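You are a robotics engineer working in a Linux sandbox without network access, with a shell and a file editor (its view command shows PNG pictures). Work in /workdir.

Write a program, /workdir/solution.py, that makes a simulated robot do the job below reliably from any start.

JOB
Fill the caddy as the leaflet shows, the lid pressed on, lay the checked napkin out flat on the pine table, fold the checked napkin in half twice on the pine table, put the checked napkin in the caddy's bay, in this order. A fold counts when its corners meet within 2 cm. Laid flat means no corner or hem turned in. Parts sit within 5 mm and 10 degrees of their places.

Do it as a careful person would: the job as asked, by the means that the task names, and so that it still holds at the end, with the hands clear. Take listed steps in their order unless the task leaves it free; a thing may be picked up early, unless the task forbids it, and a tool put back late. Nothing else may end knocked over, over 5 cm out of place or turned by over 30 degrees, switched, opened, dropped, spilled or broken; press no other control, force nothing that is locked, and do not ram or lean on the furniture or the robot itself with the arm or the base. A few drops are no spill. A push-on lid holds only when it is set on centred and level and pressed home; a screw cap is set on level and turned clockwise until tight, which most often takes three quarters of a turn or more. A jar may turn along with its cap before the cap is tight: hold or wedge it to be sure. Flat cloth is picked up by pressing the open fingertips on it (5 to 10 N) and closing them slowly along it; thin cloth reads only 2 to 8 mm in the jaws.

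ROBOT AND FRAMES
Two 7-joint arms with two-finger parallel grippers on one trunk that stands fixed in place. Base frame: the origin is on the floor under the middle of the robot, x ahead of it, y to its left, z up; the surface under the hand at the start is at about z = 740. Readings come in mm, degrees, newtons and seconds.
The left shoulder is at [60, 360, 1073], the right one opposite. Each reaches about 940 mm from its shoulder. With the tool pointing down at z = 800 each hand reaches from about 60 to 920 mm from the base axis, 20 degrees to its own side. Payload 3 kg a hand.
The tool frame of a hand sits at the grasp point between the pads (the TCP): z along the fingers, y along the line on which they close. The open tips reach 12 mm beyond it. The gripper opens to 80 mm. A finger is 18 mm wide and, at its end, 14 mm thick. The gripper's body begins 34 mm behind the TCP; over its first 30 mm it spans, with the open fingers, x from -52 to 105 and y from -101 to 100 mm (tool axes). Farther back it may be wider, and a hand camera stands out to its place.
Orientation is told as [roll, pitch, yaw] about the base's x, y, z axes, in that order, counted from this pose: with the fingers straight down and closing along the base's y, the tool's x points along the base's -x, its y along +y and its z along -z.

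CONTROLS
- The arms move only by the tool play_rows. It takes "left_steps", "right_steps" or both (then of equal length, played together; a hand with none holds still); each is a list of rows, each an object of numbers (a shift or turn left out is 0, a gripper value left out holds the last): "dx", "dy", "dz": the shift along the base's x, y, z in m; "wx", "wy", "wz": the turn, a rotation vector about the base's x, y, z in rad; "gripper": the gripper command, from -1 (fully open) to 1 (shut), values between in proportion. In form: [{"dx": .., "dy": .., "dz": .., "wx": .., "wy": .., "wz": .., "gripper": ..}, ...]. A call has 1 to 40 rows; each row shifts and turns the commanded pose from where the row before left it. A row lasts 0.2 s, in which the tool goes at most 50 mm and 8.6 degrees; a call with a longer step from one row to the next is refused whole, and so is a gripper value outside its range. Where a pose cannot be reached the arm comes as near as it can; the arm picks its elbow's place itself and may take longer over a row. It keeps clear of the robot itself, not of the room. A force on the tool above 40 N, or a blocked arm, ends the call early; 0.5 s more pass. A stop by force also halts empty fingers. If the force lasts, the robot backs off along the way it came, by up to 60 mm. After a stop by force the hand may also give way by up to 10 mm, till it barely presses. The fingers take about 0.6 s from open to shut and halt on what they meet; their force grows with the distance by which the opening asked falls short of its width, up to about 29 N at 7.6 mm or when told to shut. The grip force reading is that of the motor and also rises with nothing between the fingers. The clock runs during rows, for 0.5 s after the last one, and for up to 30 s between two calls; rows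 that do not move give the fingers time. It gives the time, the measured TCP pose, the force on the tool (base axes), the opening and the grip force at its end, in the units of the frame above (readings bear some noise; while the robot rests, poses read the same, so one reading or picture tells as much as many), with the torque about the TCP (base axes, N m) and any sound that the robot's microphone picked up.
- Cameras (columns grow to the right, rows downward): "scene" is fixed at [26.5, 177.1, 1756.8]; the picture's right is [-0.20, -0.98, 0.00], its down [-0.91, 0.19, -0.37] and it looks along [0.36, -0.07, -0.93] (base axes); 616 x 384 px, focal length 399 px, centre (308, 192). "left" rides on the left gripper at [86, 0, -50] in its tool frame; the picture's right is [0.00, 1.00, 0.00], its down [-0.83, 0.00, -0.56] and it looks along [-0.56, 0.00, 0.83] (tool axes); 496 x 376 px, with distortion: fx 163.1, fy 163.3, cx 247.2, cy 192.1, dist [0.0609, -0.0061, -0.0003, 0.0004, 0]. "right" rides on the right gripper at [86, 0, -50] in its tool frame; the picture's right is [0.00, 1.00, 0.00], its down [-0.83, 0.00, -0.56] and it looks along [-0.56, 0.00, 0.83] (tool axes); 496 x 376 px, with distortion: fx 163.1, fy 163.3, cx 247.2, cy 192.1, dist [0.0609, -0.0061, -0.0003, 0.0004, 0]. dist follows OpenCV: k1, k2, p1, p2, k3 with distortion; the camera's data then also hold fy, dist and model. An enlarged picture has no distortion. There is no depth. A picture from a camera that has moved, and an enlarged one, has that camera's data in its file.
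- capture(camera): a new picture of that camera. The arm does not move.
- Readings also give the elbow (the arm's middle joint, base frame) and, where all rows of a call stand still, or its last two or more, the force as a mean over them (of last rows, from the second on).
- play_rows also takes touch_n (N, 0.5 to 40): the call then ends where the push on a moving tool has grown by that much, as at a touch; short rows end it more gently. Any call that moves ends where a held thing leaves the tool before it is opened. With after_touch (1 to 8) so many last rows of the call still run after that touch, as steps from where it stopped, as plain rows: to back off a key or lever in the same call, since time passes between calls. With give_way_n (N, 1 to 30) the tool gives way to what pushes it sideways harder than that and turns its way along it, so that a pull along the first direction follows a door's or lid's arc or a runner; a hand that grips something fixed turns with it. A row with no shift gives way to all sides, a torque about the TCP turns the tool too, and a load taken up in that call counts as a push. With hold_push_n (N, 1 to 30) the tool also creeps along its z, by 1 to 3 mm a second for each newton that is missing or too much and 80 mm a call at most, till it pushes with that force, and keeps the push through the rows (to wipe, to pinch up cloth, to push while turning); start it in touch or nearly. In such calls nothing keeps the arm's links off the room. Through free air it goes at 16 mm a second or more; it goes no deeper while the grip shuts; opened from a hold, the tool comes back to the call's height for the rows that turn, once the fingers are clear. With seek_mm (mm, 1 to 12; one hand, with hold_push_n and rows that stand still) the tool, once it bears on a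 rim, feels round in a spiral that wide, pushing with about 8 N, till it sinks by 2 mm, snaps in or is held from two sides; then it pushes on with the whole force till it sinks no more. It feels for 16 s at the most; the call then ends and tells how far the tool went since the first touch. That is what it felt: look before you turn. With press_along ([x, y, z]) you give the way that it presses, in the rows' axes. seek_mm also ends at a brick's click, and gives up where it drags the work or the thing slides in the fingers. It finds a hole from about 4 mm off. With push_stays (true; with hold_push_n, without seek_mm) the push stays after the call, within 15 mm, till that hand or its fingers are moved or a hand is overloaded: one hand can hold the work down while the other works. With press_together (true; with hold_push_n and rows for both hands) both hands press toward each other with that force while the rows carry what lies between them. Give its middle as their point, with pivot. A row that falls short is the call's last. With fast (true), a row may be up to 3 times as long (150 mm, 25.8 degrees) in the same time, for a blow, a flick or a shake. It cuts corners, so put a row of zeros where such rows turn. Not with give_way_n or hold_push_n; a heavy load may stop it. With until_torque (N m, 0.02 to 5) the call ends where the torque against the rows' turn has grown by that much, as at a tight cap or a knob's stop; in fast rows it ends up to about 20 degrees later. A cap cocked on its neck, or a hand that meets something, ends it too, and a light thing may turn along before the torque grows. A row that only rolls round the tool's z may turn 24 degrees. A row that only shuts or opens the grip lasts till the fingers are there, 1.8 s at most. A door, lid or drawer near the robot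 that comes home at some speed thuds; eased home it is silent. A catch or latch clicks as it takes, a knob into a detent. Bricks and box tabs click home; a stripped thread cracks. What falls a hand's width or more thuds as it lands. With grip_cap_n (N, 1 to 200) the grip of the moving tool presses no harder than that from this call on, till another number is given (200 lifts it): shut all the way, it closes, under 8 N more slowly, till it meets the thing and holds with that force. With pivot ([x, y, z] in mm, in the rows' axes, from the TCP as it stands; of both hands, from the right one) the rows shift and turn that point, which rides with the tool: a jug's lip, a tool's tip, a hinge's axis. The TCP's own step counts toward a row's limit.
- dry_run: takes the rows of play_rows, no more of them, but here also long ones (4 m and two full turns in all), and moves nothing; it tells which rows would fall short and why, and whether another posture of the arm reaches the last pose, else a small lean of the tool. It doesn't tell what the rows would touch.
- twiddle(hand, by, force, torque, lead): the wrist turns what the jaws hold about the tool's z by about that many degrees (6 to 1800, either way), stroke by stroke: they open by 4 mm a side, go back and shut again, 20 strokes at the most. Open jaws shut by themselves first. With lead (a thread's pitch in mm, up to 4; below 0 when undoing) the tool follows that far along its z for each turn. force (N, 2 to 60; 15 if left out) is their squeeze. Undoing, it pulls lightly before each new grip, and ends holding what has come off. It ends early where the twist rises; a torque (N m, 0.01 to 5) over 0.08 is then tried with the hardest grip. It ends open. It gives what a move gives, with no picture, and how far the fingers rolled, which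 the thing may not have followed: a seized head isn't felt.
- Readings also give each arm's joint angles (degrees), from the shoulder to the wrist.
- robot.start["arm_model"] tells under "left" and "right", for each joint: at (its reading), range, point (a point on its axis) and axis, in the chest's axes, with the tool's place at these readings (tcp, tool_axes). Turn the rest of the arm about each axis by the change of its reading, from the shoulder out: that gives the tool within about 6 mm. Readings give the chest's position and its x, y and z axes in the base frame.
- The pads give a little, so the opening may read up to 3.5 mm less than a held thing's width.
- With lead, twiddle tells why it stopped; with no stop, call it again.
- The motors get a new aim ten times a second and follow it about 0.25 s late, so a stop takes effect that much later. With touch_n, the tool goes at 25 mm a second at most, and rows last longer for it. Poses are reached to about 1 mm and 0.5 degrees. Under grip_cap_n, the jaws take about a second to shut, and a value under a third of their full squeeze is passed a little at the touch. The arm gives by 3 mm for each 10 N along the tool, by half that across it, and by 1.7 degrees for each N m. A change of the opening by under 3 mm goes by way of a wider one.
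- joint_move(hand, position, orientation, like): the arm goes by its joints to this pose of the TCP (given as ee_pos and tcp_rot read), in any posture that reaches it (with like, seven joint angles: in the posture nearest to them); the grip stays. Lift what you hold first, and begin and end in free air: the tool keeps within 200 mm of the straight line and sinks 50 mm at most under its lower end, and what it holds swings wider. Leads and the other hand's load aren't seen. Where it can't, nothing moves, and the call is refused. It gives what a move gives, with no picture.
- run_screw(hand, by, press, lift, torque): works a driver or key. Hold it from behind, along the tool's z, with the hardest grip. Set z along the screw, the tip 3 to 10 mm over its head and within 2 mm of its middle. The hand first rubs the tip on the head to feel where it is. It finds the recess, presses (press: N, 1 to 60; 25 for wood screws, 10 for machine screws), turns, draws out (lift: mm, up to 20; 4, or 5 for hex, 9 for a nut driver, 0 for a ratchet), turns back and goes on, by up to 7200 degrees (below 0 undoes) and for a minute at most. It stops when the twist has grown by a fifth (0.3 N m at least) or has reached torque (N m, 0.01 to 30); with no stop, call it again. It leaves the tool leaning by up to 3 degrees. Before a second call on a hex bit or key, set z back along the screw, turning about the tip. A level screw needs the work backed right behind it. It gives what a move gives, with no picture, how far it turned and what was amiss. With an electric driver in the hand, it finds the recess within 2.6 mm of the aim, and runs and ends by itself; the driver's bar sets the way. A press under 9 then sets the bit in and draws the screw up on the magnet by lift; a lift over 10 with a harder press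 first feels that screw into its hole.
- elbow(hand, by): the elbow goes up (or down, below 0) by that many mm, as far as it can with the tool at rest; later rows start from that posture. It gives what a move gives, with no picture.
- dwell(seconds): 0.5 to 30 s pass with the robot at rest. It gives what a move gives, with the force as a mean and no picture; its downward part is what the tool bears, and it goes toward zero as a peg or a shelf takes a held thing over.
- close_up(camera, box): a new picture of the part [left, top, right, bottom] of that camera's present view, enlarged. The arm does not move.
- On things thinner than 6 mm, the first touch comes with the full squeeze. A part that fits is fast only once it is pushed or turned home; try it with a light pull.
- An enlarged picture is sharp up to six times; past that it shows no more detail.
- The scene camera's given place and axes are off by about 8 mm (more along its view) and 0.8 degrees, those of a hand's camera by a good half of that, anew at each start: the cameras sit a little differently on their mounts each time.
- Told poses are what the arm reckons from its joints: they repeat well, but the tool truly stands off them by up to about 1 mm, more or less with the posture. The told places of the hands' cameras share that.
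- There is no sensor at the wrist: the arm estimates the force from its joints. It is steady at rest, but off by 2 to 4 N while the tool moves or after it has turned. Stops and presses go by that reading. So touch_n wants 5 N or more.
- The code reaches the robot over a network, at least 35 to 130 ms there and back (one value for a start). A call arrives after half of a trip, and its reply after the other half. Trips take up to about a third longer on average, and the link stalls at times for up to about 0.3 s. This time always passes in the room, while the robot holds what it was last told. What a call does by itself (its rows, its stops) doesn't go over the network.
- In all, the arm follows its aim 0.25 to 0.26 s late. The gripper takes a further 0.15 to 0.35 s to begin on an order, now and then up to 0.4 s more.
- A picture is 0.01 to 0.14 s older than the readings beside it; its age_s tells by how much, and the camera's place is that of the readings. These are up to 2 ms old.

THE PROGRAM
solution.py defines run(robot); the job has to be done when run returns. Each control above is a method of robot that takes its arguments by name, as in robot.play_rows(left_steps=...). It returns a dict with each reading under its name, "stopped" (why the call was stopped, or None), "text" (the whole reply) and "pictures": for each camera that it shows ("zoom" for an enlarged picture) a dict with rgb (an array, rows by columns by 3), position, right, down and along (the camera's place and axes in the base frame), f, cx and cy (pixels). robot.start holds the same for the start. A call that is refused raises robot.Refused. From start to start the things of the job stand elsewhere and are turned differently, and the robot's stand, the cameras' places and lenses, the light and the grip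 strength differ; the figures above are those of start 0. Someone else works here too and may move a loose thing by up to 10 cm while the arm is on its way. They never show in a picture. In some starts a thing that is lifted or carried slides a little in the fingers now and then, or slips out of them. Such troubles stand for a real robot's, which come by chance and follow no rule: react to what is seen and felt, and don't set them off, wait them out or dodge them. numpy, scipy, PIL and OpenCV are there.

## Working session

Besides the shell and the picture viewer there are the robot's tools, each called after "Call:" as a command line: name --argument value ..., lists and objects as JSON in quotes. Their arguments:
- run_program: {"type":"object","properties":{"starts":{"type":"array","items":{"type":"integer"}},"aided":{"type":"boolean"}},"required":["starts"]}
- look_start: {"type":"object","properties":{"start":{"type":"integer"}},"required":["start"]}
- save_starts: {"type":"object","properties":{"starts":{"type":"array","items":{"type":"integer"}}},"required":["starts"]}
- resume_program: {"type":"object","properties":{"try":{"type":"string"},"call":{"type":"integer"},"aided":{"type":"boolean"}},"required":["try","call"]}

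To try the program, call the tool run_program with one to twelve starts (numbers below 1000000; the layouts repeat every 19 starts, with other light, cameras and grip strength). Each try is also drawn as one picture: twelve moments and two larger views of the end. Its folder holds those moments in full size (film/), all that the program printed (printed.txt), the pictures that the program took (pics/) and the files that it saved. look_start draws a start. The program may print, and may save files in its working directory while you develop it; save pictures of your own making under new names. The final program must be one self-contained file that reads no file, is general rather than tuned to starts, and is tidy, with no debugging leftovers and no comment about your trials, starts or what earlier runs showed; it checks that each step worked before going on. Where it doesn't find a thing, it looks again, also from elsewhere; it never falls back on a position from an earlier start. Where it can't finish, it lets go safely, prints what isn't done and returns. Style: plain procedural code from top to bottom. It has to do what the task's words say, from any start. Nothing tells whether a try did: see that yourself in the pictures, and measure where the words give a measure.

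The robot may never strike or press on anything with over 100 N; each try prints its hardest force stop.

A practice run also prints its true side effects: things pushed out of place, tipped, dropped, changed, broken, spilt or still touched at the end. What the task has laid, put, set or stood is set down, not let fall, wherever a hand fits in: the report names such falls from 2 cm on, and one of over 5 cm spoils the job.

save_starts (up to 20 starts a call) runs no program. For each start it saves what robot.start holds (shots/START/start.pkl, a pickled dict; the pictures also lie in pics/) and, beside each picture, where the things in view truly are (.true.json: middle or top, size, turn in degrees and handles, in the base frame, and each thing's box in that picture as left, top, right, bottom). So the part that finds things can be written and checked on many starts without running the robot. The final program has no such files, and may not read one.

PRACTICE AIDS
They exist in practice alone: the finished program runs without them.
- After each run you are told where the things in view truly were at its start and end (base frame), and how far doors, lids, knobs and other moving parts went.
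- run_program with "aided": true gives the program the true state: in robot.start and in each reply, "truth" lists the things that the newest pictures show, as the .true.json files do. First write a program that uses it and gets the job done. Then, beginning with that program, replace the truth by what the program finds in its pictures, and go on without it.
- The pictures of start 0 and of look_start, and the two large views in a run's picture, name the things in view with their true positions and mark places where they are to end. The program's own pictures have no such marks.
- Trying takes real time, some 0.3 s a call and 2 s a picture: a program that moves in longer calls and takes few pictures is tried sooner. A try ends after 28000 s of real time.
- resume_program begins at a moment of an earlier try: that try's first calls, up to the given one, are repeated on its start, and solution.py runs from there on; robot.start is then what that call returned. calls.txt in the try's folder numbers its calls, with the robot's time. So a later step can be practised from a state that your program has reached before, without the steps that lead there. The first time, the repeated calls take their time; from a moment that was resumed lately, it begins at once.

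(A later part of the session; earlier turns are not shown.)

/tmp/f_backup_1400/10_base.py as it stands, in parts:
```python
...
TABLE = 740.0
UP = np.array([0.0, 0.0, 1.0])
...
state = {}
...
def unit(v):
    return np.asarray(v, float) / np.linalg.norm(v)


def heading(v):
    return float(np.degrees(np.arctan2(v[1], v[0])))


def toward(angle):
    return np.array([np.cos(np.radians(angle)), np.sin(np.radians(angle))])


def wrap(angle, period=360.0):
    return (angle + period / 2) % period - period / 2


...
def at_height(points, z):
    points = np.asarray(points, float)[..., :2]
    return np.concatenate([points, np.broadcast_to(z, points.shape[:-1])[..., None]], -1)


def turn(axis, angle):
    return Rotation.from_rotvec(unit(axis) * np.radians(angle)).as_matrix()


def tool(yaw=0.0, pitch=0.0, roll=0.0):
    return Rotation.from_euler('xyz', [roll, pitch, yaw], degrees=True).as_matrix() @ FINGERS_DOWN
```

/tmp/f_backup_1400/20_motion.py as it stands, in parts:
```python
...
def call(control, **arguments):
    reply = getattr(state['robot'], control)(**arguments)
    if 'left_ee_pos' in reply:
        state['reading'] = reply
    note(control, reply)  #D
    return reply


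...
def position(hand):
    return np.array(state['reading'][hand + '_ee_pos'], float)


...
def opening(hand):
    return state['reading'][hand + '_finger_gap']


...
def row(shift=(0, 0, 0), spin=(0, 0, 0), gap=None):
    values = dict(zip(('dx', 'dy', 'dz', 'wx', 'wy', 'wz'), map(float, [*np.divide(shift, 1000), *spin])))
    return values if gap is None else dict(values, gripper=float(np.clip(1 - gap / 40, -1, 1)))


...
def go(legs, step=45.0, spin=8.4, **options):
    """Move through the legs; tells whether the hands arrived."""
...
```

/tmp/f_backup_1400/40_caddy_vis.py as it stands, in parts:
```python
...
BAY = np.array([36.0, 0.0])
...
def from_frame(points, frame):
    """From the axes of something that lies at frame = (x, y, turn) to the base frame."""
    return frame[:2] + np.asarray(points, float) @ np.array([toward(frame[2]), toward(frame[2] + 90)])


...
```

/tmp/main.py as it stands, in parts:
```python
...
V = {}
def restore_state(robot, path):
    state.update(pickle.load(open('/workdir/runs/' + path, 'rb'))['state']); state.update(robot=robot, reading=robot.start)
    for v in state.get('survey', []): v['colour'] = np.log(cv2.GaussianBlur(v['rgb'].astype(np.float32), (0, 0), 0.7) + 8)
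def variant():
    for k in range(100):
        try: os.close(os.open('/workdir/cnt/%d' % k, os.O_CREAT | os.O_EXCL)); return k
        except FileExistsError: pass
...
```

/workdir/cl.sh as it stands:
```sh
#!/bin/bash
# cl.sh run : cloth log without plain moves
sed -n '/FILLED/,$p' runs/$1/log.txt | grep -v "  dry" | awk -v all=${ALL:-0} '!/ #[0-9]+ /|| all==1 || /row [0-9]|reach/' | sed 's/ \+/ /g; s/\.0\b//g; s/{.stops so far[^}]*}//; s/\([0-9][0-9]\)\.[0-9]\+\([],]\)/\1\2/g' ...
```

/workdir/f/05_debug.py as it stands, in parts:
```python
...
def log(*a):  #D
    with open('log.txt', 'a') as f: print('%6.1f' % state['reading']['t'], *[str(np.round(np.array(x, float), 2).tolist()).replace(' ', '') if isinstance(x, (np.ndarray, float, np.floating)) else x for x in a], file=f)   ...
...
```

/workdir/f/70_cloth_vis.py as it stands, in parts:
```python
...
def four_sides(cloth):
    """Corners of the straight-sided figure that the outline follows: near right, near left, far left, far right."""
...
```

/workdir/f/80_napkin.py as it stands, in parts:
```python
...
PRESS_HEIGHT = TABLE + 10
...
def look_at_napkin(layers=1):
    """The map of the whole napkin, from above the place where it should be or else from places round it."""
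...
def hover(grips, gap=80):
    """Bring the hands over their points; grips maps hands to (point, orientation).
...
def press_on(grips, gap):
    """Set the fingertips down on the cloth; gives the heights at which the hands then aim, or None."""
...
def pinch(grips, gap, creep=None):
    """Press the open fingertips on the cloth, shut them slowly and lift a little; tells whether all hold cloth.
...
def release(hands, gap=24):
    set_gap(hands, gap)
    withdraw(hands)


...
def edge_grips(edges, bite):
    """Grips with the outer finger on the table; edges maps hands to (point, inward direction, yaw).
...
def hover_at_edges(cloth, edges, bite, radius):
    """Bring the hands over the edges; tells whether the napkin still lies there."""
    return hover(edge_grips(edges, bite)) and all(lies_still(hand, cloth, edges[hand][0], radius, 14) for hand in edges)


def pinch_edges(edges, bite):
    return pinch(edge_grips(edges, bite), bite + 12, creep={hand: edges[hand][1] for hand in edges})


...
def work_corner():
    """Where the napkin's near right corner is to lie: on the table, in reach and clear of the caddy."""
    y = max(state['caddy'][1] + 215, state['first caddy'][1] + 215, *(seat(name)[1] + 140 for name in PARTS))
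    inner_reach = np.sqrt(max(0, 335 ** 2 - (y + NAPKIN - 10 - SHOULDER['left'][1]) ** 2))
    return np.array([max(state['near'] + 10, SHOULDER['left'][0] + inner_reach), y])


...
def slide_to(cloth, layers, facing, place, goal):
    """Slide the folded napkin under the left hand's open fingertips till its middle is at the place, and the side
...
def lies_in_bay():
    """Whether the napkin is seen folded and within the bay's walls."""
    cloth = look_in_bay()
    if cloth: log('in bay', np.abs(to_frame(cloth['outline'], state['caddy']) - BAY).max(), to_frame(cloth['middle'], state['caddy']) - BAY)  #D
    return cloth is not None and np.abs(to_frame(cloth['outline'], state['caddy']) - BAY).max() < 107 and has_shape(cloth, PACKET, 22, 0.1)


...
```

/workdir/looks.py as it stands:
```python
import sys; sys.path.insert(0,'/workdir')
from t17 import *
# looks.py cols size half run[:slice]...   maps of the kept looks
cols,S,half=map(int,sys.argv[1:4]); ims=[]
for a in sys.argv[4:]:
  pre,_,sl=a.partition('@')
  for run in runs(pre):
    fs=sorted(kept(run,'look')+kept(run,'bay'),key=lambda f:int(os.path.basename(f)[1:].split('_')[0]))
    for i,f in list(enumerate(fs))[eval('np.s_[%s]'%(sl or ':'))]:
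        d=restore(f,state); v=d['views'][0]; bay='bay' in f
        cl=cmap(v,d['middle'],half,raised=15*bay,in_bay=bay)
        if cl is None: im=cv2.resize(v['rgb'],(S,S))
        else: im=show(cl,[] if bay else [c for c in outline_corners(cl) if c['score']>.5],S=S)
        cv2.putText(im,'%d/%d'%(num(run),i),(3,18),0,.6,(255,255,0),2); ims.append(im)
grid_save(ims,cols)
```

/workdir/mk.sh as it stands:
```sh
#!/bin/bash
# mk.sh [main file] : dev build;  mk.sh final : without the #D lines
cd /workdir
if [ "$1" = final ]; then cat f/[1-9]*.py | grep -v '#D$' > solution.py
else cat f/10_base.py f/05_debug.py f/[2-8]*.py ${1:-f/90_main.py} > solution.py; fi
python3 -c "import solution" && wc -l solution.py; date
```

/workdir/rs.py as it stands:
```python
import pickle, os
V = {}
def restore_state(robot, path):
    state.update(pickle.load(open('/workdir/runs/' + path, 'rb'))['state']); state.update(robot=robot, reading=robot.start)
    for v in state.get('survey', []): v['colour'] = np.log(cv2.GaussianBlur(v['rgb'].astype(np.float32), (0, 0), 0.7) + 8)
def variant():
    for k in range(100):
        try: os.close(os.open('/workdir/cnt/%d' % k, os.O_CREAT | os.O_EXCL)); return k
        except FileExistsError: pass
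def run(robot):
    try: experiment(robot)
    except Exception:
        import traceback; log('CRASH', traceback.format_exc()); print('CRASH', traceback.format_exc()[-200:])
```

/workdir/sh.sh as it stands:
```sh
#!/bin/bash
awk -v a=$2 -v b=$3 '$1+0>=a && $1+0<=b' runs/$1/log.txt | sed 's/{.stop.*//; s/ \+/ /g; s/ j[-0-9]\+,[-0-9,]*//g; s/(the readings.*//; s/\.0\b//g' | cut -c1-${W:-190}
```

```bash
cd /workdir; cat > fh.py <<'E'
import re,sys,glob,numpy as np
rx=re.compile(r'([LR])\[([^\]]*)\]\[([^\]]*)\] F\[([^\]]*)\] g([\d.]+)')
for f in sorted(glob.glob('runs/%s*/log.txt'%sys.argv[1])):
    lines=open(f).read().split('\n'); phase='flat'
    for i,l in enumerate(lines):
        if 'FLAT' in l: phase='fold'
        if 'TRUE bay' in l: phase='flat'
        if 'TRUE look' in l: C=np.array(eval(l.split()[3]))
        m=re.match(r'\s*([\d.]+) pinch ([\d. ]+)$',l)
        if not m or phase!='flat': continue
        res=list(map(float,m.group(2).split())); j=i
        while 'press' not in lines[j]: j-=1
        while 'press' in lines[j] or not re.search(r',76[3-5]\.\d\]',lines[j]):
            j-=1
            if i-j>60: break
        out=[]
        for mm in rx.finditer(lines[j]):
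            if abs(float(mm.group(5))-34)>1.5 or len(res)<2: continue
            p=np.array(eval(mm.group(2))); yaw=eval(mm.group(3))[2]; s=1 if mm.group(1)=='L' else -1
            c=C[np.argmin(np.linalg.norm(C-p,axis=1))]; al=np.radians(yaw+90*s); out_=np.array([np.cos(al),np.sin(al)]); side=np.array([-out_[1],out_[0]])*s
            out.append('%s bite %4.0f side %3.0f z%3d -> %s'%(mm.group(1),(c[:2]-p[:2])@out_+17,(c[:2]-p[:2])@side,c[2]-740,res[s<0]))
        if out: print(f[5:16].replace('_start','/'),m.group(1),' | '.join(out))
E
python3 fh.py 048
```

```text
048/76 623.4 L bite   15 side   9 z 23 -> 0.5 | R bite   -3 side  35 z  5 -> 1.4
048/76 664.0 L bite   17 side  11 z 10 -> 1.6 | R bite    1 side  24 z  5 -> 1.9
048/76 727.6 L bite   19 side  11 z  1 -> 1.9 | R bite   18 side  11 z  1 -> 2.2
048/78 394.8 L bite   22 side  10 z  1 -> 1.7 | R bite   21 side  11 z  1 -> 1.9
048/78 453.0 L bite   18 side  10 z  9 -> 1.7 | R bite   15 side  10 z  9 -> 1.7
048/78 593.9 L bite   20 side  11 z  7 -> 1.7 | R bite   17 side  11 z  6 -> 1.9
048/81 299.4 L bite   20 side  12 z  1 -> 2.0 | R bite   20 side  12 z  1 -> 0.4
048/81 337.1 L bite   20 side  19 z  5 -> 2.0 | R bite   15 side  11 z 10 -> 1.6
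048/81 401.1 L bite   18 side  10 z  6 -> 0.0 | R bite   17 side   9 z 12 -> 1.6
048/83 607.7 L bite   30 side -48 z  1 -> 2.0 | R bite  -26 side  12 z  1 -> 2.4
048/83 666.7 L bite   19 side  10 z  3 -> 2.0 | R bite    2 side -13 z 13 -> 1.6
048/83 760.0 L bite   16 side   8 z 11 -> 1.6 | R bite   21 side  13 z  5 -> 1.6
048/85 407.2 L bite   21 side  13 z  1 -> 2.1 | R bite   21 side  13 z  1 -> 0.0
048/85 449.7 L bite   21 side  22 z  7 -> 2.1 | R bite   23 side  12 z  1 -> 1.8
048/86 599.4 L bite   20 side  13 z  1 -> 2.1 | R bite   22 side  11 z  1 -> 0.0
048/86 644.9 L bite   22 side  11 z  2 -> 2.1 | R bite   24 side  10 z  1 -> 2.3
048/87 344.5 L bite   22 side  14 z  1 -> 1.7 | R bite   23 side  13 z  1 -> 0.0
048/87 389.0 L bite   18 side  14 z  7 -> 0.0 | R bite   19 side  10 z  1 -> 1.2
048/87 429.8 L bite   19 side  15 z  3 -> 1.7 | R bite   20 side  10 z  7 -> 1.7
048/88 367.1 L bite   21 side  12 z  1 -> 1.6 | R bite   35 side -39 z  1 -> 1.8
048/89 312.4 L bite   21 side  12 z  1 -> 2.1 | R bite   19 side  10 z  1 -> 0.0
048/89 357.1 L bite   20 side  10 z  1 -> 1.7 | R bite   16 side  16 z  1 -> 1.8
048/89 497.3 L bite   25 side  12 z  1 -> 1.7 | R bite  -10 side   9 z  1 -> 1.7
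048/94 317.4 L bite   20 side  13 z  1 -> 1.9 | R bite   22 side  13 z  1 -> 1.9
048/94 409.8 L bite   20 side  13 z  1 -> 0.0 | R bite   19 side  14 z  1 -> 1.9
048/94 454.2 L bite   19 side  13 z  1 -> 0.0 | R bite   24 side  14 z  1 -> 1.9
048/94 502.1 L bite   20 side  17 z  1 -> 1.9 | R bite   19 side  15 z 11 -> 1.9
048/94 565.6 L bite   14 side -12 z  1 -> 1.9 | R bite   22 side  12 z  1 -> 1.9
048/94 660.8 L bite    0 side -13 z  1 -> 1.9 | R bite   22 side  10 z  1 -> 1.9
```

```bash
cd /workdir; python3 looks.py 4 420 130 048_start78@-2: 048_start85@-2: 048_start86@-2: 048_start83@-2:; W=200 ./sh.sh 048_start78 787 819; ls runs | tail -18 | head -7; W=140 ./cl.sh 047_start58 | tail -22
```

```text
 787.6 #504 L[628.6,219.2,1037.6][-0.3,15.1,0] F[-0.4,0.7,1.1] g79.6 
 787.6 TRUE look [[675,297,746],[673,300,750],[677,286,753],[678,289,746]] 0.25 757
 787.6 QUAD [[511,142],[517,302],[670,302],[672,136]] [160,153,166,162] [2,1,0,2] 4.32 0.25 weave 0.85
 790 #507 L[592,148.3,820.9][2.2,-0.1,-0.9] F[0.5,0.5,1.8] g79.6 
 790 still left 302 [3,3,7]
 792.2 #509 L[591.8,148.4,763.6][2.2,-0.1,-0.9] F[-0.5,0.2,1.9] g43.7 
 794.4 #510 L[591.9,148.5,753.5][2.2,-0.1,-0.9] F[-1.1,-0.2,7.1] g43.9 
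 794.4 press 0.5
 795.7 #511 L[592,152.6,753.7][2.3,-0.2,-0.9] F[-0.6,0.6,6.5] g37 
 797.1 #512 L[592.6,156.4,753.8][2.1,0.1,-0.9] F[-0.3,-0.2,6.2] g27.9 
 798.3 #513 L[592.4,159.5,753.8][2.1,-0.2,-0.8] F[-0.2,-0.4,7.1] g22.6 
 800.4 #514 L[592.4,163.2,753.9][1.8,-0.2,-0.9] F[-1.1,-1.5,5.1] g17.7 
 801.5 #515 L[592.6,166,754.3][1.9,0.1,-0.9] F[-0.3,-2.1,7.9] g7.6 
 807.3 #516 L[592.8,169.7,754.2][1.9,0.1,-0.9] F[0,-1.2,8] g7.6 
 808.8 #517 L[592.1,171.5,766.9][1.9,0.3,-0.8] F[-1.3,0.9,1.2] g2.1 
 808.8 pinch 2.1
 813.8 #518 L[592.9,-111.2,769.6][-11.7,-0.4,0.3] F[-0.8,2,2.3] g2.1 
 815.2 #519 L[592.8,-111.3,769.5][-11.7,-0.4,0.3] F[-0.8,1.7,1.7] g24.1 
 816.8 #520 L[592.9,-111.4,849.5][-11.7,-0.3,0.3] F[-1.1,0.9,-0.2] g24.1 
 818.2 #521 L[643.8,-55.3,980.5][-0.4,9.8,-0.2] F[0.3,0.8,0.8] g79.6 
 818.2 TRUE bay [[675,30,753],[671,32,757],[688,-4,761],[674,30,751]] 0.26 768
 818.2 in bay 93.25 [4.43,-2.82]
 818.2 QUAD [[519,-130],[513,30],[681,33],[671,-137]] [160,167,170,151] [2,2,9,1] 8.76 0.26 weave 0.22
 818.2 DONE
042_start58
043_start58
044_start58
045_start58
046_start58
047_start58
048_start76
 209.8 hems right [578,59] [2.6,-20]
 209.8 TRUE aimed [[577,61,741],[384,186,741],[501,84,819],[574,58,741]] 0.29 819
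 211.8 TRUE landed [[577,61,741],[415,186,759],[550,63,779],[575,57,741]] 0.26 779
 211.8 1.8 1.8
 223.9 TRUE look [[577,61,741],[417,187,759],[568,52,741],[576,58,742]] 0.27 764
 223.9 FOLDED 2
 223.9 QUAD [[410,67],[424,224],[582,218],[575,52]] [158,158,167,165] [1,0,2,8] 8.31 0.26
 226.5 confirm [0.93,0.31,-0.09] 0.99
 229.8 elbow left [-28,29,49,136,-44,32,-37] [267, 397, 1323]
 231.6 #143 {'left hand out of reach, approached as far as the arm can': 'row 1', 'stops so far': '9, the hardest at 48 N'}
 231.6 still left 658 [4,6,9]
 236.1 press 1.5
 237.5 press 0.2
 248.8 TRUE look [[623,251,741],[506,86,758],[630,243,741],[626,250,741]] 0.27 763
 248.8 QUAD [[466,92],[466,250],[631,250],[625,84]] [158,165,166,160] [1,1,7,1] 7.42 0.26
 251.9 still left 311 [2,3,5.1]
 256.4 press 0.7
 269.1 pinch 3.4
 278.6 TRUE bay [[619,-16,748],[509,-188,778],[626,-35,747],[621,-23,748]] 0.26 778
 278.6 in bay 92.39 [2.83,0.98]
 278.6 QUAD [[469,-187],[459,-19],[626,-15],[623,-192]] [168,167,177,154] [1,1,9,3] 9.36 0.27
 278.6 True
```

View /workdir/v/a.png

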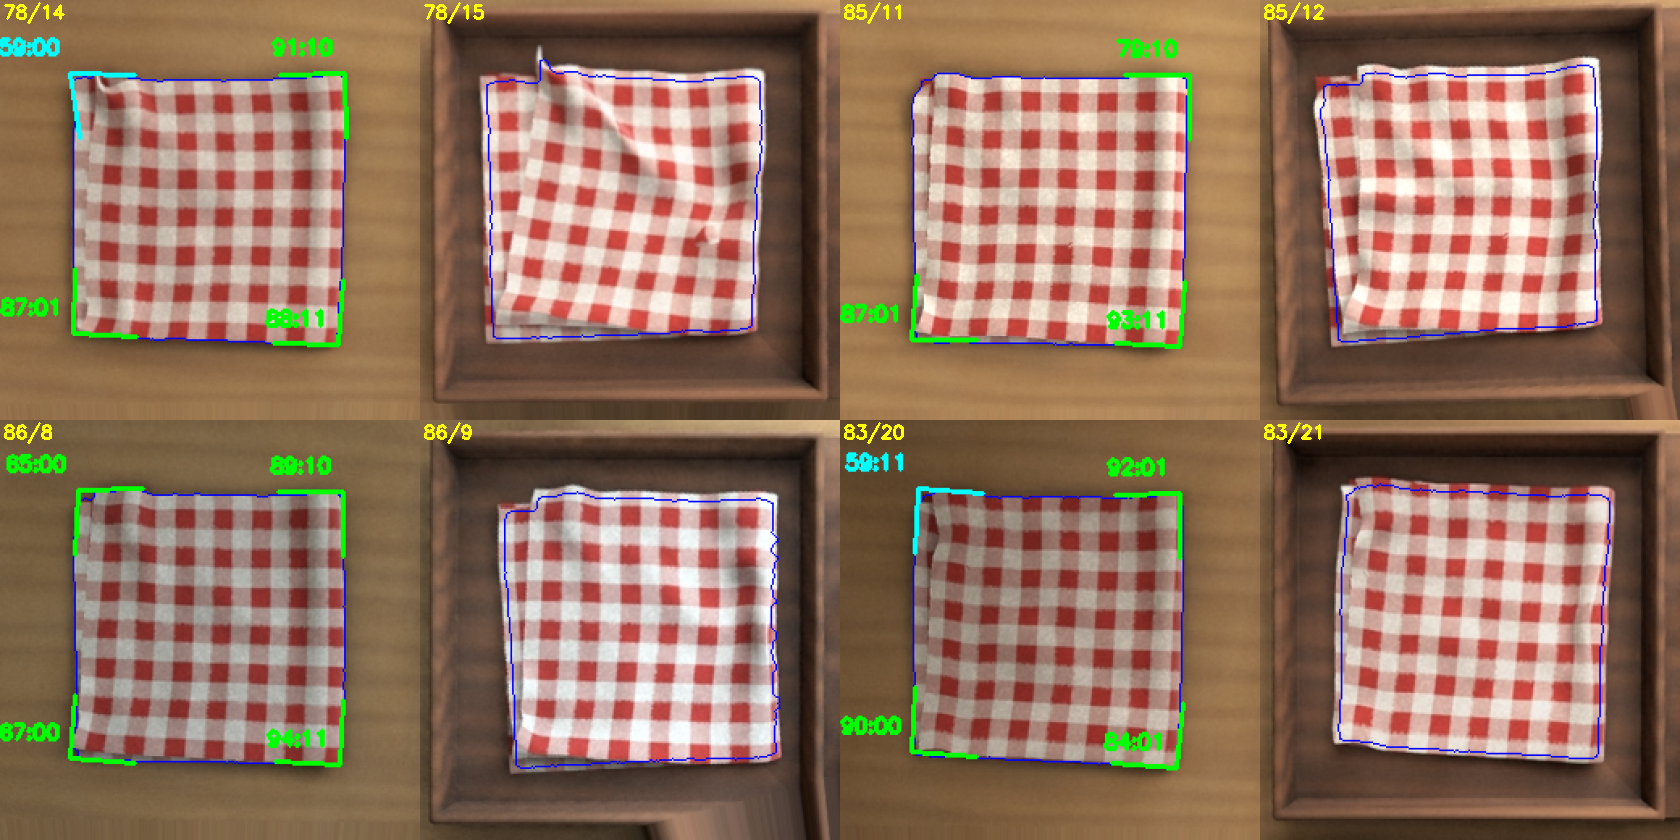

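```bash
cd /workdir; for r in 036 040 041 042 043 044 045 046; do echo "== $r"; grep -E "TRUE look|FOLDED|TRUE bay" runs/${r}_start58/log.txt | tail -4 | cut -c1-130; done; tail -3 runs/046_start58/calls.txt | cut -c1-200; ls runs/046_start58 runs/045_start58
```

```text
== 036
 104.8 TRUE look [[666,405,749],[676,86,741],[367,72,743],[357,388,755]] 0.95 755.0
 146.2 TRUE look [[665,406,748],[680,88,741],[667,90,756],[661,402,747]] 0.49 756.0
 195.3 TRUE look [[616,315,750],[609,298,741],[575,301,741],[616,300,747]] 0.25 767.0
 209.6 TRUE look [[617,316,748],[609,298,741],[575,301,741],[616,300,746]] 0.25 767.0
== 040
 147.7 TRUE look [[665,406,748],[680,88,741],[667,90,756],[661,402,747]] 0.49 756.0
 184.7 TRUE look [[665,406,749],[603,317,750],[644,402,749],[662,403,747]] 0.25 768.0
== 041
 147.7 TRUE look [[665,406,748],[680,88,741],[667,90,756],[661,402,747]] 0.49 756.0
 179.5 TRUE look [[665,407,748],[658,381,751],[642,399,746],[661,403,747]] 0.27 774.0
== 042
 147.7 TRUE look [[665,406,748],[680,88,741],[667,90,756],[661,402,747]] 0.49 756.0
 197.6 TRUE look [[654,71,748],[335,78,741],[337,80,753],[650,74,747]] 0.5 754.0
 252.4 TRUE look [[652,72,747],[636,74,756],[638,70,756],[651,76,747]] 0.25 764.0
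== 043
 147.7 TRUE look [[665,406,748],[680,88,741],[667,90,756],[661,402,747]] 0.49 756.0
 174.4 TRUE look [[642,51,748],[437,23,741],[424,22,742],[637,54,747]] 0.42 779.0
 192.8 TRUE look [[642,51,748],[437,23,741],[424,22,742],[637,54,747]] 0.42 779.0
 225.5 TRUE bay [[628,308,748],[567,15,758],[563,15,765],[624,305,746]] 0.46 771.0
== 044
== 045
 157.4 FOLDED 1
 181.5 TRUE look [[634,79,749],[311,78,741],[320,86,755],[645,100,741]] 0.51 755.0
 235.7 TRUE look [[568,69,748],[579,90,758],[583,90,742],[577,88,741]] 0.26 765.0
 235.7 FOLDED 2
== 046
 155.9 FOLDED 1
 179.8 TRUE look [[640,78,744],[317,78,741],[318,79,754],[642,81,744]] 0.5 754.0
 237.3 TRUE look [[575,51,744],[570,76,755],[581,79,755],[577,53,744]] 0.27 757.0
 237.3 FOLDED 2
150 237.3 s play_rows
151 237.4 s close_up
152 237.7 s close_up
runs/045_start58:
calls.txt
film
film.png
k12_look.pkl
k13_look.pkl
k14_look.pkl
k15_look.pkl
log.txt
pics
printed.txt
solution.py

runs/046_start58:
calls.txt
film
film.png
k12_look.pkl
k13_hems.pkl
k14_hems.pkl
k15_hems.pkl
k16_hems.pkl
k17_look.pkl
k18_look.pkl
k19_hems.pkl
k20_hems.pkl
k21_hems.pkl
k22_hems.pkl
k23_look.pkl
log.txt
pics
printed.txt
solution.pygrep: runs/044_start58/log.txt: No such file or directory
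```

```bash
cd /workdir; cp -r f /tmp/f_backup_1640; tail -2 runs/042_start58/calls.txt; ls runs/042_start58/*.pkl | tail -2; cat > x11.py <<'E'
def offs(tag):
    call('close_up', camera='left', box=[60, 60, 436, 345])
    c = np.array(state['truth']['checked napkin']['own_corners']); b = c[np.argmin(c[:, 2])] if 'b' not in V else c[V['b']]
    V.setdefault('b', int(np.argmin(c[:, 2])))
    log('OFFS', tag, (c - b).round().astype(int).tolist(), opening('left'))
def stow2(cloth, kind, gap=50, inset=8, extra=0, bite=32):
    global press_depth
    base = press_depth
    press_depth = lambda hand: base(hand) + extra
    square = four_sides(cloth)
    start = (square[0] + square[3]) / 2
    along = unit((square[1] + square[2]) / 2 - start)
    bay, way = from_frame(BAY, state['caddy']), toward(90 + wrap(state['caddy'][2], 90))
    yaw = -180 if kind == 'along' else -90
    level = tool(heading(way) + yaw)
    leaning = turn(at_height(toward(heading(way) - 90), 0), -12) @ level
    if kind == 'along':
        grips = {'left': (start + inset * along, tool(heading(along) + yaw))}
        taken = hover(grips) and pinch(grips, gap)
    else:
        edges = {'left': (start, along, heading(along) - 90)}
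        taken = hover_at_edges(cloth, edges, bite, 120) and pinch_edges(edges, bite)
    offs('pinched')
    if taken:
        go([{'left': (at_height(start - 10 * along, TABLE + 50),)}, {'left': (at_height(bay + 150 * way, TABLE + 62), level)},
            {'left': (at_height(bay + 60 * way, TABLE + 62), leaning)}, {'left': (at_height(bay - 25 * way, TABLE + 45),)},
            {'left': (at_height(bay - (70 if kind == 'along' else 56) * way, TABLE + 29),)}], step=15)
    offs('carried')
    release(['left'])
    lies_in_bay(); offs('end')
def experiment(robot):
    restore_state(robot, '042_start58/' + sorted(f for f in os.listdir('/workdir/runs/042_start58') if f.endswith('look.pkl'))[-1])
    k = variant()
    args = [dict(kind='along'), dict(kind='along', gap=60, inset=14, extra=2), dict(kind='back', bite=18), dict(kind='back', bite=32)][k]
    log('FILLED', args)
    cloth = look_at_napkin(4); offs('begin')
    place = np.array([from_frame(BAY, state['caddy'])[0], work_corner()[1] + 95])
    cloth = slide_to(cloth, 4, 0, place, 90); offs('slid')
    stow2(cloth, **args)
E
rm -f cnt/*; cat rs.py x11.py > /tmp/main.py; ./mk.sh /tmp/main.py; python3 looks.py 2 400 160 042@-2:
```

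```text
162 252.5 s close_up
163 252.9 s close_up
runs/042_start58/k15_look.pkl
runs/042_start58/k16_look.pkl
1711 solution.py
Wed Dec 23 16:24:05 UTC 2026
```

View /workdir/v/a.png

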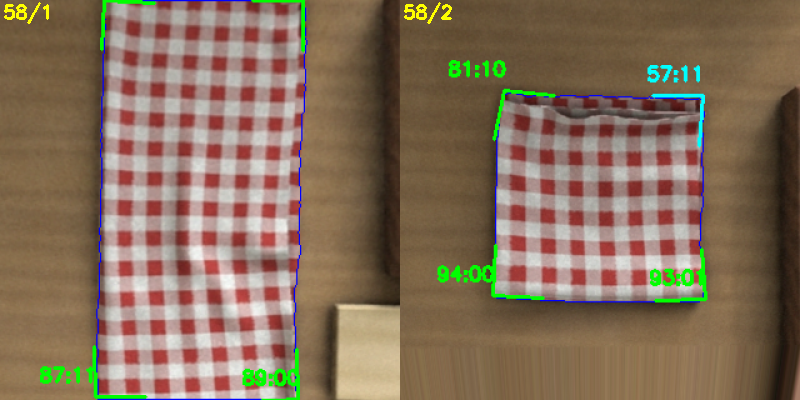

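Call:
resume_program --try "042_start58" --call 163 --aided true

```text
start 58: the program ran to its end; ended at 320 s after 36 calls; force stops 14, the hardest at 40 N; side effects: none; picture: runs/049_start58/film.png
truly, at the start (base frame, mm): supper caddy middle [545.0, -141.0, 755.0], turned -90.0 degrees; chili shaker middle [321.0, 58.0, 772.0], turned 103.0 degrees; salt shaker middle [382.0, -105.0, 784.0], turned 91.0 degrees; pepper shaker middle [314.0, -112.0, 772.0], turned -141.0 degrees; butter pot middle [313.0, -287.0, 766.0], turned 72.0 degrees; butter pot lid middle [403.0, -339.0, 753.0], turned -16.0 degrees; checked napkin middle [534.0, 210.0, 755.0], its own corners [[571.0, 241.0, 741.0], [617.0, 161.0, 756.0], [542.0, 89.0, 741.0], [450.0, 322.0, 741.0]], 33% lying open; pine table top [695.0, 150.0, 740.0], turned 90.0 degrees; caddy's bay top [545.0, -105.0, 746.0], turned 90.0 degrees; shaker board middle [369.0, -111.0, 746.0], turned -92.0 degrees
truly, at the end (base frame, mm): supper caddy middle [545.0, -141.0, 755.0], turned -90.0 degrees; chili shaker middle [741.0, -199.0, 772.0], turned 103.0 degrees; salt shaker middle [382.0, -105.0, 784.0], turned 91.0 degrees; pepper shaker middle [314.0, -112.0, 772.0], turned -141.0 degrees; butter pot middle [313.0, -287.0, 766.0], turned 72.0 degrees; butter pot lid middle [403.0, -339.0, 753.0], turned -16.0 degrees; checked napkin middle [546.0, -103.0, 755.0], its own corners [[603.0, -20.0, 749.0], [626.0, -68.0, 755.0], [626.0, -47.0, 756.0], [622.0, -38.0, 747.0]], 22% lying open; pine table top [695.0, 150.0, 740.0], turned 90.0 degrees; caddy's bay top [545.0, -105.0, 746.0], turned 90.0 degrees; shaker board middle [369.0, -111.0, 746.0], turned -92.0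 degrees; caddy leaflet middle [917.0, 128.0, 873.0], turned -91.0 degrees
```

Call:
resume_program --try "042_start58" --call 163 --aided true

```text
start 58: the program ran to its end; ended at 320 s after 37 calls; force stops 0; side effects: none; picture: runs/050_start58/film.png
truly, at the start (base frame, mm): supper caddy middle [545.0, -141.0, 755.0], turned -90.0 degrees; chili shaker middle [321.0, 58.0, 772.0], turned 103.0 degrees; salt shaker middle [382.0, -105.0, 784.0], turned 91.0 degrees; pepper shaker middle [314.0, -112.0, 772.0], turned -141.0 degrees; butter pot middle [313.0, -287.0, 766.0], turned 72.0 degrees; butter pot lid middle [403.0, -339.0, 753.0], turned -16.0 degrees; checked napkin middle [534.0, 210.0, 755.0], its own corners [[571.0, 241.0, 741.0], [617.0, 161.0, 756.0], [542.0, 89.0, 741.0], [450.0, 322.0, 741.0]], 33% lying open; pine table top [695.0, 150.0, 740.0], turned 90.0 degrees; caddy's bay top [545.0, -105.0, 746.0], turned 90.0 degrees; shaker board middle [369.0, -111.0, 746.0], turned -92.0 degrees
truly, at the end (base frame, mm): supper caddy middle [545.0, -141.0, 755.0], turned -90.0 degrees; chili shaker middle [741.0, -199.0, 772.0], turned 103.0 degrees; salt shaker middle [382.0, -105.0, 784.0], turned 91.0 degrees; pepper shaker middle [314.0, -112.0, 772.0], turned -141.0 degrees; butter pot middle [313.0, -287.0, 766.0], turned 72.0 degrees; butter pot lid middle [403.0, -339.0, 753.0], turned -16.0 degrees; checked napkin middle [538.0, -115.0, 755.0], its own corners [[593.0, -28.0, 749.0], [618.0, -66.0, 765.0], [612.0, -41.0, 758.0], [602.0, -34.0, 749.0]], 21% lying open; pine table top [695.0, 150.0, 740.0], turned 90.0 degrees; caddy's bay top [545.0, -105.0, 746.0], turned 90.0 degrees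; shaker board middle [369.0, -111.0, 746.0], turned -92.0 degrees; caddy leaflet middle [917.0, 128.0, 873.0], turned -91.0 degrees
```

Call:
resume_program --try "042_start58" --call 163 --aided true

```text
start 58: the program ran to its end; ended at 308 s after 35 calls; force stops 0; side effects: none; picture: runs/051_start58/film.png
truly, at the start (base frame, mm): supper caddy middle [545.0, -141.0, 755.0], turned -90.0 degrees; chili shaker middle [321.0, 58.0, 772.0], turned 103.0 degrees; salt shaker middle [382.0, -105.0, 784.0], turned 91.0 degrees; pepper shaker middle [314.0, -112.0, 772.0], turned -141.0 degrees; butter pot middle [313.0, -287.0, 766.0], turned 72.0 degrees; butter pot lid middle [403.0, -339.0, 753.0], turned -16.0 degrees; checked napkin middle [534.0, 210.0, 755.0], its own corners [[571.0, 241.0, 741.0], [617.0, 161.0, 756.0], [542.0, 89.0, 741.0], [450.0, 322.0, 741.0]], 33% lying open; pine table top [695.0, 150.0, 740.0], turned 90.0 degrees; caddy's bay top [545.0, -105.0, 746.0], turned 90.0 degrees; shaker board middle [369.0, -111.0, 746.0], turned -92.0 degrees
truly, at the end (base frame, mm): supper caddy middle [545.0, -141.0, 755.0], turned -90.0 degrees; chili shaker middle [741.0, -199.0, 772.0], turned 103.0 degrees; salt shaker middle [382.0, -105.0, 784.0], turned 91.0 degrees; pepper shaker middle [314.0, -112.0, 772.0], turned -141.0 degrees; butter pot middle [313.0, -287.0, 766.0], turned 72.0 degrees; butter pot lid middle [403.0, -339.0, 753.0], turned -16.0 degrees; checked napkin middle [546.0, -89.0, 749.0], its own corners [[624.0, -6.0, 752.0], [626.0, -38.0, 763.0], [626.0, -19.0, 762.0], [621.0, -7.0, 753.0]], 26% lying open; pine table top [695.0, 150.0, 740.0], turned 90.0 degrees; caddy's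 bay top [545.0, -105.0, 746.0], turned 90.0 degrees; shaker board middle [369.0, -111.0, 746.0], turned -92.0 degrees; caddy leaflet middle [917.0, 128.0, 873.0], turned -91.0 degrees
```

```bash
cd /workdir; for r in 049 050 051; do grep -E "FILLED|OFFS|pinch|CRASH|in bay|Error" runs/${r}_start58/log.txt | cut -c1-150; done; python3 looks.py 3 420 130 049@-1: 050@-1: 051@-1:
```

```text
 258.0 FILLED {'kind': 'along'}
 258.9 OFFS begin [[1, -3, 1], [-22, -6, 11], [-15, -7, 10], [0, 0, 0]] 80.0
 280.9 OFFS slid [[2, 2, 1], [6, -22, 11], [7, -14, 10], [0, 0, 0]] 80.0
 308.7 pinch 4.8
 308.7 OFFS pinched [[2, 4, 1], [0, -36, 11], [4, -17, 13], [0, 0, 0]] 4.8
 313.9 OFFS carried [[-19, 19, 2], [3, -33, 9], [3, -9, 9], [0, 0, 0]] 4.8
 320.1 in bay 102.6 [6.19,-2.09]
 320.1 OFFS end [[-19, 18, 2], [4, -30, 8], [4, -9, 9], [0, 0, 0]] 80.0
 258.0 FILLED {'kind': 'along', 'gap': 60, 'inset': 14, 'extra': 2}
 258.9 OFFS begin [[1, -3, 1], [-22, -6, 11], [-15, -7, 10], [0, 0, 0]] 80.0
 280.9 OFFS slid [[3, 2, 1], [7, -22, 11], [7, -14, 10], [0, 0, 0]] 80.0
 307.9 pinch 3.2
 307.9 OFFS pinched [[1, 2, -1], [4, -38, 10], [4, -16, 12], [0, 0, 0]] 3.2
 313.1 OFFS carried [[-9, 7, -2], [14, -35, 18], [10, -8, 8], [0, 0, 0]] 3.2
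 319.3 in bay 99.66 [-3.99,6.44]
 319.3 OFFS end [[-9, 6, 0], [16, -32, 16], [10, -7, 9], [0, 0, 0]] 80.0
 258.0 FILLED {'kind': 'back', 'bite': 18}
 258.9 OFFS begin [[1, -3, 1], [-22, -6, 11], [-15, -7, 10], [0, 0, 0]] 80.0
 280.9 OFFS slid [[3, 2, 1], [6, -21, 11], [7, -13, 10], [0, 0, 0]] 80.0
 297.9 pinch 1.8
 297.9 OFFS pinched [[3, 2, 1], [7, -27, 10], [7, -13, 11], [0, 0, 0]] 1.8
 302.8 OFFS carried [[3, 1, -1], [5, -31, 10], [5, -12, 9], [0, 0, 0]] 1.8
 307.5 in bay 105.91 [17.14,-1.81]
 307.5 OFFS end [[3, 1, -1], [5, -31, 10], [5, -12, 9], [0, 0, 0]] 80.0
```

View /workdir/v/a.png

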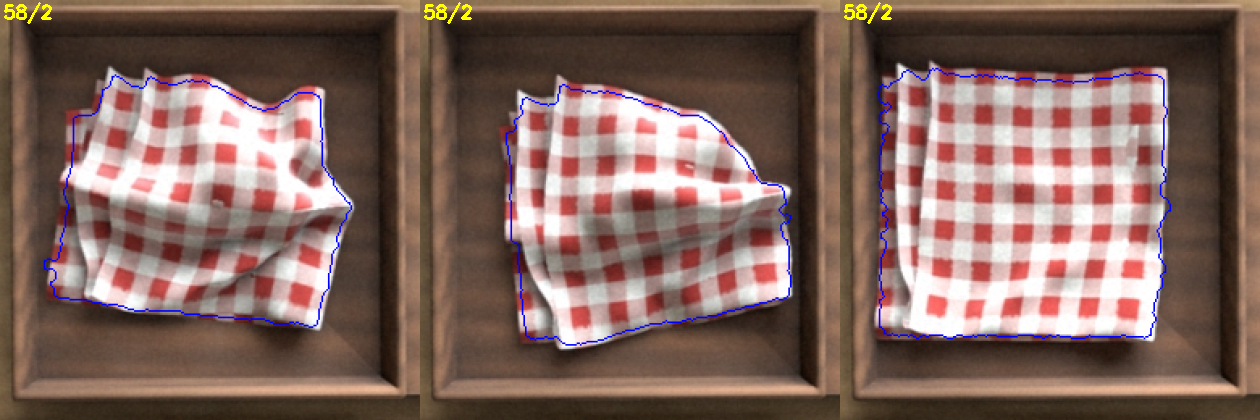

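```bash
cd /workdir; ls cnt; W=200 ./sh.sh 051_start58 281 310
```

```text
0
1
2
 283.3 #176 L[545.3,89.6,820.5][1.8,0.3,0.4] F[-5.1,-1.6,2.7] g80 
 283.3 still left 299 [1.41,2,6]
 285.5 #178 L[543.6,91.5,762.9][2.3,0.1,0.5] F[-3.9,-3.3,2.7] g29.8 
 287.8 #179 L[545.6,90.5,753.5][2.4,0,0.5] F[-3.9,-1.3,9.8] g30 
 287.8 press 0.5
 289 #180 L[545.2,93.6,753.8][2.4,-0.2,0] F[-4.7,-3,8.7] g22 
 290.6 #181 L[544.6,96.4,754.3][2.4,0.1,0.1] F[-3.8,-1.1,2.4] g13.6 row 2 (left hand): the held thing left the tool 
 292.1 #182 L[545,96.8,753.9][2.4,0,0.1] F[-4.1,-1.4,7.2] g15.6 
 293.1 #183 
 295.4 #184 L[543.9,101.8,753.8][2.3,-0.2,0] F[-3.2,-5.5,5] g6.4 
 296.8 #185 L[544.5,105.7,753.9][2.3,-0.2,0] F[-3.5,-5.1,5.3] g1.8 
 297.9 #186 L[544.4,105.4,768.2][2.4,-0.1,0] F[-4.3,-2.2,0.8] g1.8 
 297.9 pinch 1.8
 297.9 OFFS pinched [[3, 2, 1], [7, -27, 10], [7, -13, 11], [0, 0, 0]] 1.8
 302.8 #188 L[545.1,-160.6,769.7][-12.1,0.1,0.5] F[-3.7,-3.8,4.1] g1.8 
 302.8 OFFS carried [[3, 1, -1], [5, -31, 10], [5, -12, 9], [0, 0, 0]] 1.8
 304.4 #190 L[544.7,-160.8,769.8][-12.2,0.1,0.5] F[-3,-5.1,2.6] g23.8 
 306 #191 L[544.2,-161.4,849.7][-12.1,0.1,0.5] F[-3.4,-3.4,-0.2] g23.8 
 307.5 #192 L[581.9,-105.2,969.4][0.2,20,-0.1] F[-4.3,-2.8,1] g80 
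 307.5 TRUE bay [[624,-6,752],[626,-38,763],[626,-19,762],[621,-7,753]] 0.26 772
 307.5 in bay 105.91 [17.14,-1.81]
 307.5 QUAD [[465,-174],[465,-1],[628,-1],[623,-176]] [173,163,175,158] [6,3,7,1] 7.47 0.27 weave 0.05
 307.5 OFFS end [[3, 1, -1], [5, -31, 10], [5, -12, 9], [0, 0, 0]] 80
```

```bash
cd /workdir; cat > x11.py <<'E'
def offs(tag):
    call('close_up', camera='left', box=[60, 60, 436, 345])
    c = np.array(state['truth']['checked napkin']['own_corners']); V.setdefault('b', int(np.argmin(c[:, 2])))
    log('OFFS', tag, (c - c[V['b']]).round().astype(int).tolist(), c[V['b']].round().tolist(), opening('left'))
def scoop(edges, bite, close, ahead, extra, rise=0):
    global press_depth
    base = press_depth
    press_depth = lambda hand: base(hand) + extra
    grips, gap = edge_grips(edges, bite), bite + 12
    press_on(grips, gap)
    inward = at_height(edges['left'][1], 0)
    widths = np.linspace(gap, 0, int(gap // close) + 1)[1:]
    call('play_rows', left_steps=[row(ahead * inward + rise * UP, gap=w) for w in widths] + [row(ahead * inward)] * 2)
    offs('shut')
    call('play_rows', left_steps=[row(gap=0), row()])
    go([{'left': (at_height(position('left'), PRESS_HEIGHT + 20),)}], step=10)
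def experiment(robot):
    restore_state(robot, '042_start58/k16_look.pkl')
    k = variant()
    args = [dict(bite=32, close=4, ahead=4, extra=0), dict(bite=32, close=4, ahead=2.5, extra=2), dict(bite=22, close=4, ahead=4, extra=0), dict(bite=44, close=4, ahead=3, extra=0)][k]
    log('FILLED', args)
    cloth = look_at_napkin(4); offs('begin')
    square = four_sides(cloth)
    start = (square[0] + square[1]) / 2
    along = unit((square[2] + square[3]) / 2 - start)
    edges = {'left': (start, along, heading(along) - 90)}
    hover(edge_grips(edges, args['bite']))
    scoop(edges, **args)
    offs('pinched')
    go([{'left': (at_height(start - 10 * along, TABLE + 60),)}, {'left': (at_height(start - 70 * along, TABLE + 60),)}, {'left': (at_height(start - 110 * along, TABLE + 23),)}], step=15)
    release(['left']); offs('end')
    state['napkin'] = start - 30 * along; look_at_napkin(4)
E
rm -f cnt/*; cat rs.py x11.py > /tmp/main.py; ./mk.sh /tmp/main.py
```

```text
1704 solution.py
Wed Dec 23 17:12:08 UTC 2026
```

Call:
resume_program --try "042_start58" --call 163 --aided true

```text
start 58: the program ran to its end; ended at 283 s after 19 calls; force stops 0; side effects: none; picture: runs/052_start58/film.png
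truly, at the start (base frame, mm): supper caddy middle [545.0, -141.0, 755.0], turned -90.0 degrees; chili shaker middle [321.0, 58.0, 772.0], turned 103.0 degrees; salt shaker middle [382.0, -105.0, 784.0], turned 91.0 degrees; pepper shaker middle [314.0, -112.0, 772.0], turned -141.0 degrees; butter pot middle [313.0, -287.0, 766.0], turned 72.0 degrees; butter pot lid middle [403.0, -339.0, 753.0], turned -16.0 degrees; checked napkin middle [534.0, 210.0, 755.0], its own corners [[571.0, 241.0, 741.0], [617.0, 161.0, 756.0], [542.0, 89.0, 741.0], [450.0, 322.0, 741.0]], 33% lying open; pine table top [695.0, 150.0, 740.0], turned 90.0 degrees; caddy's bay top [545.0, -105.0, 746.0], turned 90.0 degrees; shaker board middle [369.0, -111.0, 746.0], turned -92.0 degrees
truly, at the end (base frame, mm): supper caddy middle [545.0, -141.0, 755.0], turned -90.0 degrees; chili shaker middle [741.0, -199.0, 772.0], turned 103.0 degrees; salt shaker middle [382.0, -105.0, 784.0], turned 91.0 degrees; pepper shaker middle [314.0, -112.0, 772.0], turned -141.0 degrees; butter pot middle [313.0, -287.0, 766.0], turned 72.0 degrees; butter pot lid middle [403.0, -339.0, 753.0], turned -16.0 degrees; checked napkin middle [452.0, 154.0, 744.0], its own corners [[542.0, 79.0, 747.0], [502.0, 76.0, 757.0], [516.0, 76.0, 756.0], [541.0, 82.0, 746.0]], 27% lying open; pine table top [695.0, 150.0, 740.0], turned 90.0 degrees; caddy's bay top [545.0, -105.0, 746.0], turned 90.0 degrees; shaker board middle [369.0, -111.0, 746.0], turned -92.0 degrees
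```

Call:
resume_program --try "042_start58" --call 163 --aided true

```text
start 58: the program ran to its end; ended at 282 s after 19 calls; force stops 0; side effects: none; picture: runs/053_start58/film.png
truly, at the start (base frame, mm): supper caddy middle [545.0, -141.0, 755.0], turned -90.0 degrees; chili shaker middle [321.0, 58.0, 772.0], turned 103.0 degrees; salt shaker middle [382.0, -105.0, 784.0], turned 91.0 degrees; pepper shaker middle [314.0, -112.0, 772.0], turned -141.0 degrees; butter pot middle [313.0, -287.0, 766.0], turned 72.0 degrees; butter pot lid middle [403.0, -339.0, 753.0], turned -16.0 degrees; checked napkin middle [534.0, 210.0, 755.0], its own corners [[571.0, 241.0, 741.0], [617.0, 161.0, 756.0], [542.0, 89.0, 741.0], [450.0, 322.0, 741.0]], 33% lying open; pine table top [695.0, 150.0, 740.0], turned 90.0 degrees; caddy's bay top [545.0, -105.0, 746.0], turned 90.0 degrees; shaker board middle [369.0, -111.0, 746.0], turned -92.0 degrees
truly, at the end (base frame, mm): supper caddy middle [545.0, -141.0, 755.0], turned -90.0 degrees; chili shaker middle [741.0, -199.0, 772.0], turned 103.0 degrees; salt shaker middle [382.0, -105.0, 784.0], turned 91.0 degrees; pepper shaker middle [314.0, -112.0, 772.0], turned -141.0 degrees; butter pot middle [313.0, -287.0, 766.0], turned 72.0 degrees; butter pot lid middle [403.0, -339.0, 753.0], turned -16.0 degrees; checked napkin middle [454.0, 151.0, 744.0], its own corners [[545.0, 77.0, 747.0], [503.0, 72.0, 757.0], [519.0, 74.0, 756.0], [543.0, 81.0, 746.0]], 27% lying open; pine table top [695.0, 150.0, 740.0], turned 90.0 degrees; caddy's bay top [545.0, -105.0, 746.0], turned 90.0 degrees; shaker board middle [369.0, -111.0, 746.0], turned -92.0 degrees
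```

Call:
resume_program --try "042_start58" --call 163 --aided true

```text
start 58: the program ran to its end; ended at 282 s after 19 calls; force stops 0; side effects: none; picture: runs/054_start58/film.png
truly, at the start (base frame, mm): supper caddy middle [545.0, -141.0, 755.0], turned -90.0 degrees; chili shaker middle [321.0, 58.0, 772.0], turned 103.0 degrees; salt shaker middle [382.0, -105.0, 784.0], turned 91.0 degrees; pepper shaker middle [314.0, -112.0, 772.0], turned -141.0 degrees; butter pot middle [313.0, -287.0, 766.0], turned 72.0 degrees; butter pot lid middle [403.0, -339.0, 753.0], turned -16.0 degrees; checked napkin middle [534.0, 210.0, 755.0], its own corners [[571.0, 241.0, 741.0], [617.0, 161.0, 756.0], [542.0, 89.0, 741.0], [450.0, 322.0, 741.0]], 33% lying open; pine table top [695.0, 150.0, 740.0], turned 90.0 degrees; caddy's bay top [545.0, -105.0, 746.0], turned 90.0 degrees; shaker board middle [369.0, -111.0, 746.0], turned -92.0 degrees
truly, at the end (base frame, mm): supper caddy middle [545.0, -141.0, 755.0], turned -90.0 degrees; chili shaker middle [741.0, -199.0, 772.0], turned 103.0 degrees; salt shaker middle [382.0, -105.0, 784.0], turned 91.0 degrees; pepper shaker middle [314.0, -112.0, 772.0], turned -141.0 degrees; butter pot middle [313.0, -287.0, 766.0], turned 72.0 degrees; butter pot lid middle [403.0, -339.0, 753.0], turned -16.0 degrees; checked napkin middle [458.0, 152.0, 744.0], its own corners [[543.0, 78.0, 748.0], [511.0, 73.0, 757.0], [527.0, 74.0, 758.0], [541.0, 81.0, 747.0]], 26% lying open; pine table top [695.0, 150.0, 740.0], turned 90.0 degrees; caddy's bay top [545.0, -105.0, 746.0], turned 90.0 degrees; shaker board middle [369.0, -111.0, 746.0], turned -92.0 degrees
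```

```bash
cd /workdir; for r in 052 053 054; do W=150 ./sh.sh ${r}_start58 0 999 | grep -v "TRUE\|elbow" | sed -n '1p;/press/,/OFFS end/p'; done; python3 looks.py 3 420 130 052@-1: 053@-1: 054@-1:
```

```text
 258 FILLED {'bite': 32, 'close': 4, 'ahead': 4, 'extra': 0}
 266.8 press 0.6
 270 #167 L[554.8,150.7,754.3][2.4,-0.3,-90.2] F[-5,2.3,13.5] g10.6 
 270 OFFS shut [[0, -4, 0], [-21, -4, 11], [-13, -6, 10], [0, 0, 0]] [677, 68, 747] 10.6
 271.2 #169 
 272.2 #170 L[554.7,152.1,766.2][2.2,-0.3,-90.2] F[-0.4,0.4,0.2] g10.4 
 272.2 OFFS pinched [[1, -4, 0], [-21, -4, 11], [-13, -6, 10], [0, 0, 0]] [683, 68, 747] 10.4
 275.8 #172 L[382.1,153.7,763.3][2.2,-0.3,-90.2] F[4.1,0.1,2.9] g10.4 
 277.5 #173 L[382.2,153.7,763.3][2.2,-0.3,-90.2] F[3.9,0.4,2.8] g24.4 
 279.3 #174 L[382.6,153.1,849.4][2.1,-0.3,-90.2] F[-0.5,0.2,1.8] g24.4 
 279.3 OFFS end [[1, -3, 1], [-39, -6, 11], [-25, -6, 10], [0, 0, 0]] [541, 82, 746] 24.4
 258 FILLED {'bite': 32, 'close': 4, 'ahead': 2.5, 'extra': 2}
 267 press 0.6
 270.2 #167 L[535.9,150.4,754.2][2.4,0,-90.2] F[-5,1,16.9] g10.4 
 270.2 OFFS shut [[2, -4, 1], [-21, -8, 11], [-13, -8, 10], [0, 0, 0]] [666, 78, 747] 10.4
 271.4 #169 
 272.4 #170 L[534.8,151.8,763.9][2,0.2,-90.1] F[-0.5,-0.5,0.4] g10.4 
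 272.4 OFFS pinched [[1, -3, 1], [-22, -7, 11], [-14, -8, 10], [0, 0, 0]] [672, 78, 747] 10.4
 275.9 #172 L[383.7,153,763.4][2,0.2,-90.2] F[2.1,1.4,2.9] g10.4 
 277.4 #173 L[383.8,153,763.3][2,0.2,-90.2] F[2.2,0.5,2.7] g24.4 
 279 #174 L[383.3,153.1,849.9][1.9,0.1,-90.2] F[-1.5,0.1,0.4] g24.4 
 279 OFFS end [[2, -4, 1], [-40, -9, 11], [-24, -7, 10], [0, 0, 0]] [543, 81, 746] 24.4
 258 FILLED {'bite': 22, 'close': 4, 'ahead': 4, 'extra': 0}
 266.8 press 0.8
 269.4 #167 L[537.9,151.2,754.4][2,0.1,-90.6] F[-3.7,-2,10.1] g3.2 
 269.4 OFFS shut [[2, -3, 1], [-22, -7, 11], [-14, -8, 10], [0, 0, 0]] [682, 79, 747] 3.2
 270.6 #169 
 271.6 #170 L[537.7,151.7,766.4][1.9,0.2,-90.5] F[0,-0.6,-0.4] g2 
 271.6 OFFS pinched [[2, -3, 1], [-22, -7, 11], [-13, -8, 10], [0, 0, 0]] [685, 78, 747] 2
 275.2 #172 L[382.3,154,763.2][1.6,0.1,-90.4] F[0.3,-1.3,1.3] g2 
 276.6 #173 L[382.5,154,763.3][1.6,0.1,-90.4] F[3,0.4,1.3] g24 
 278.4 #174 L[382.3,153.3,850.1][1.5,0,-90.4] F[-0.1,0.9,0.9] g24 
 278.4 OFFS end [[2, -3, 1], [-30, -8, 10], [-14, -7, 11], [0, 0, 0]] [541, 81, 747] 24
```

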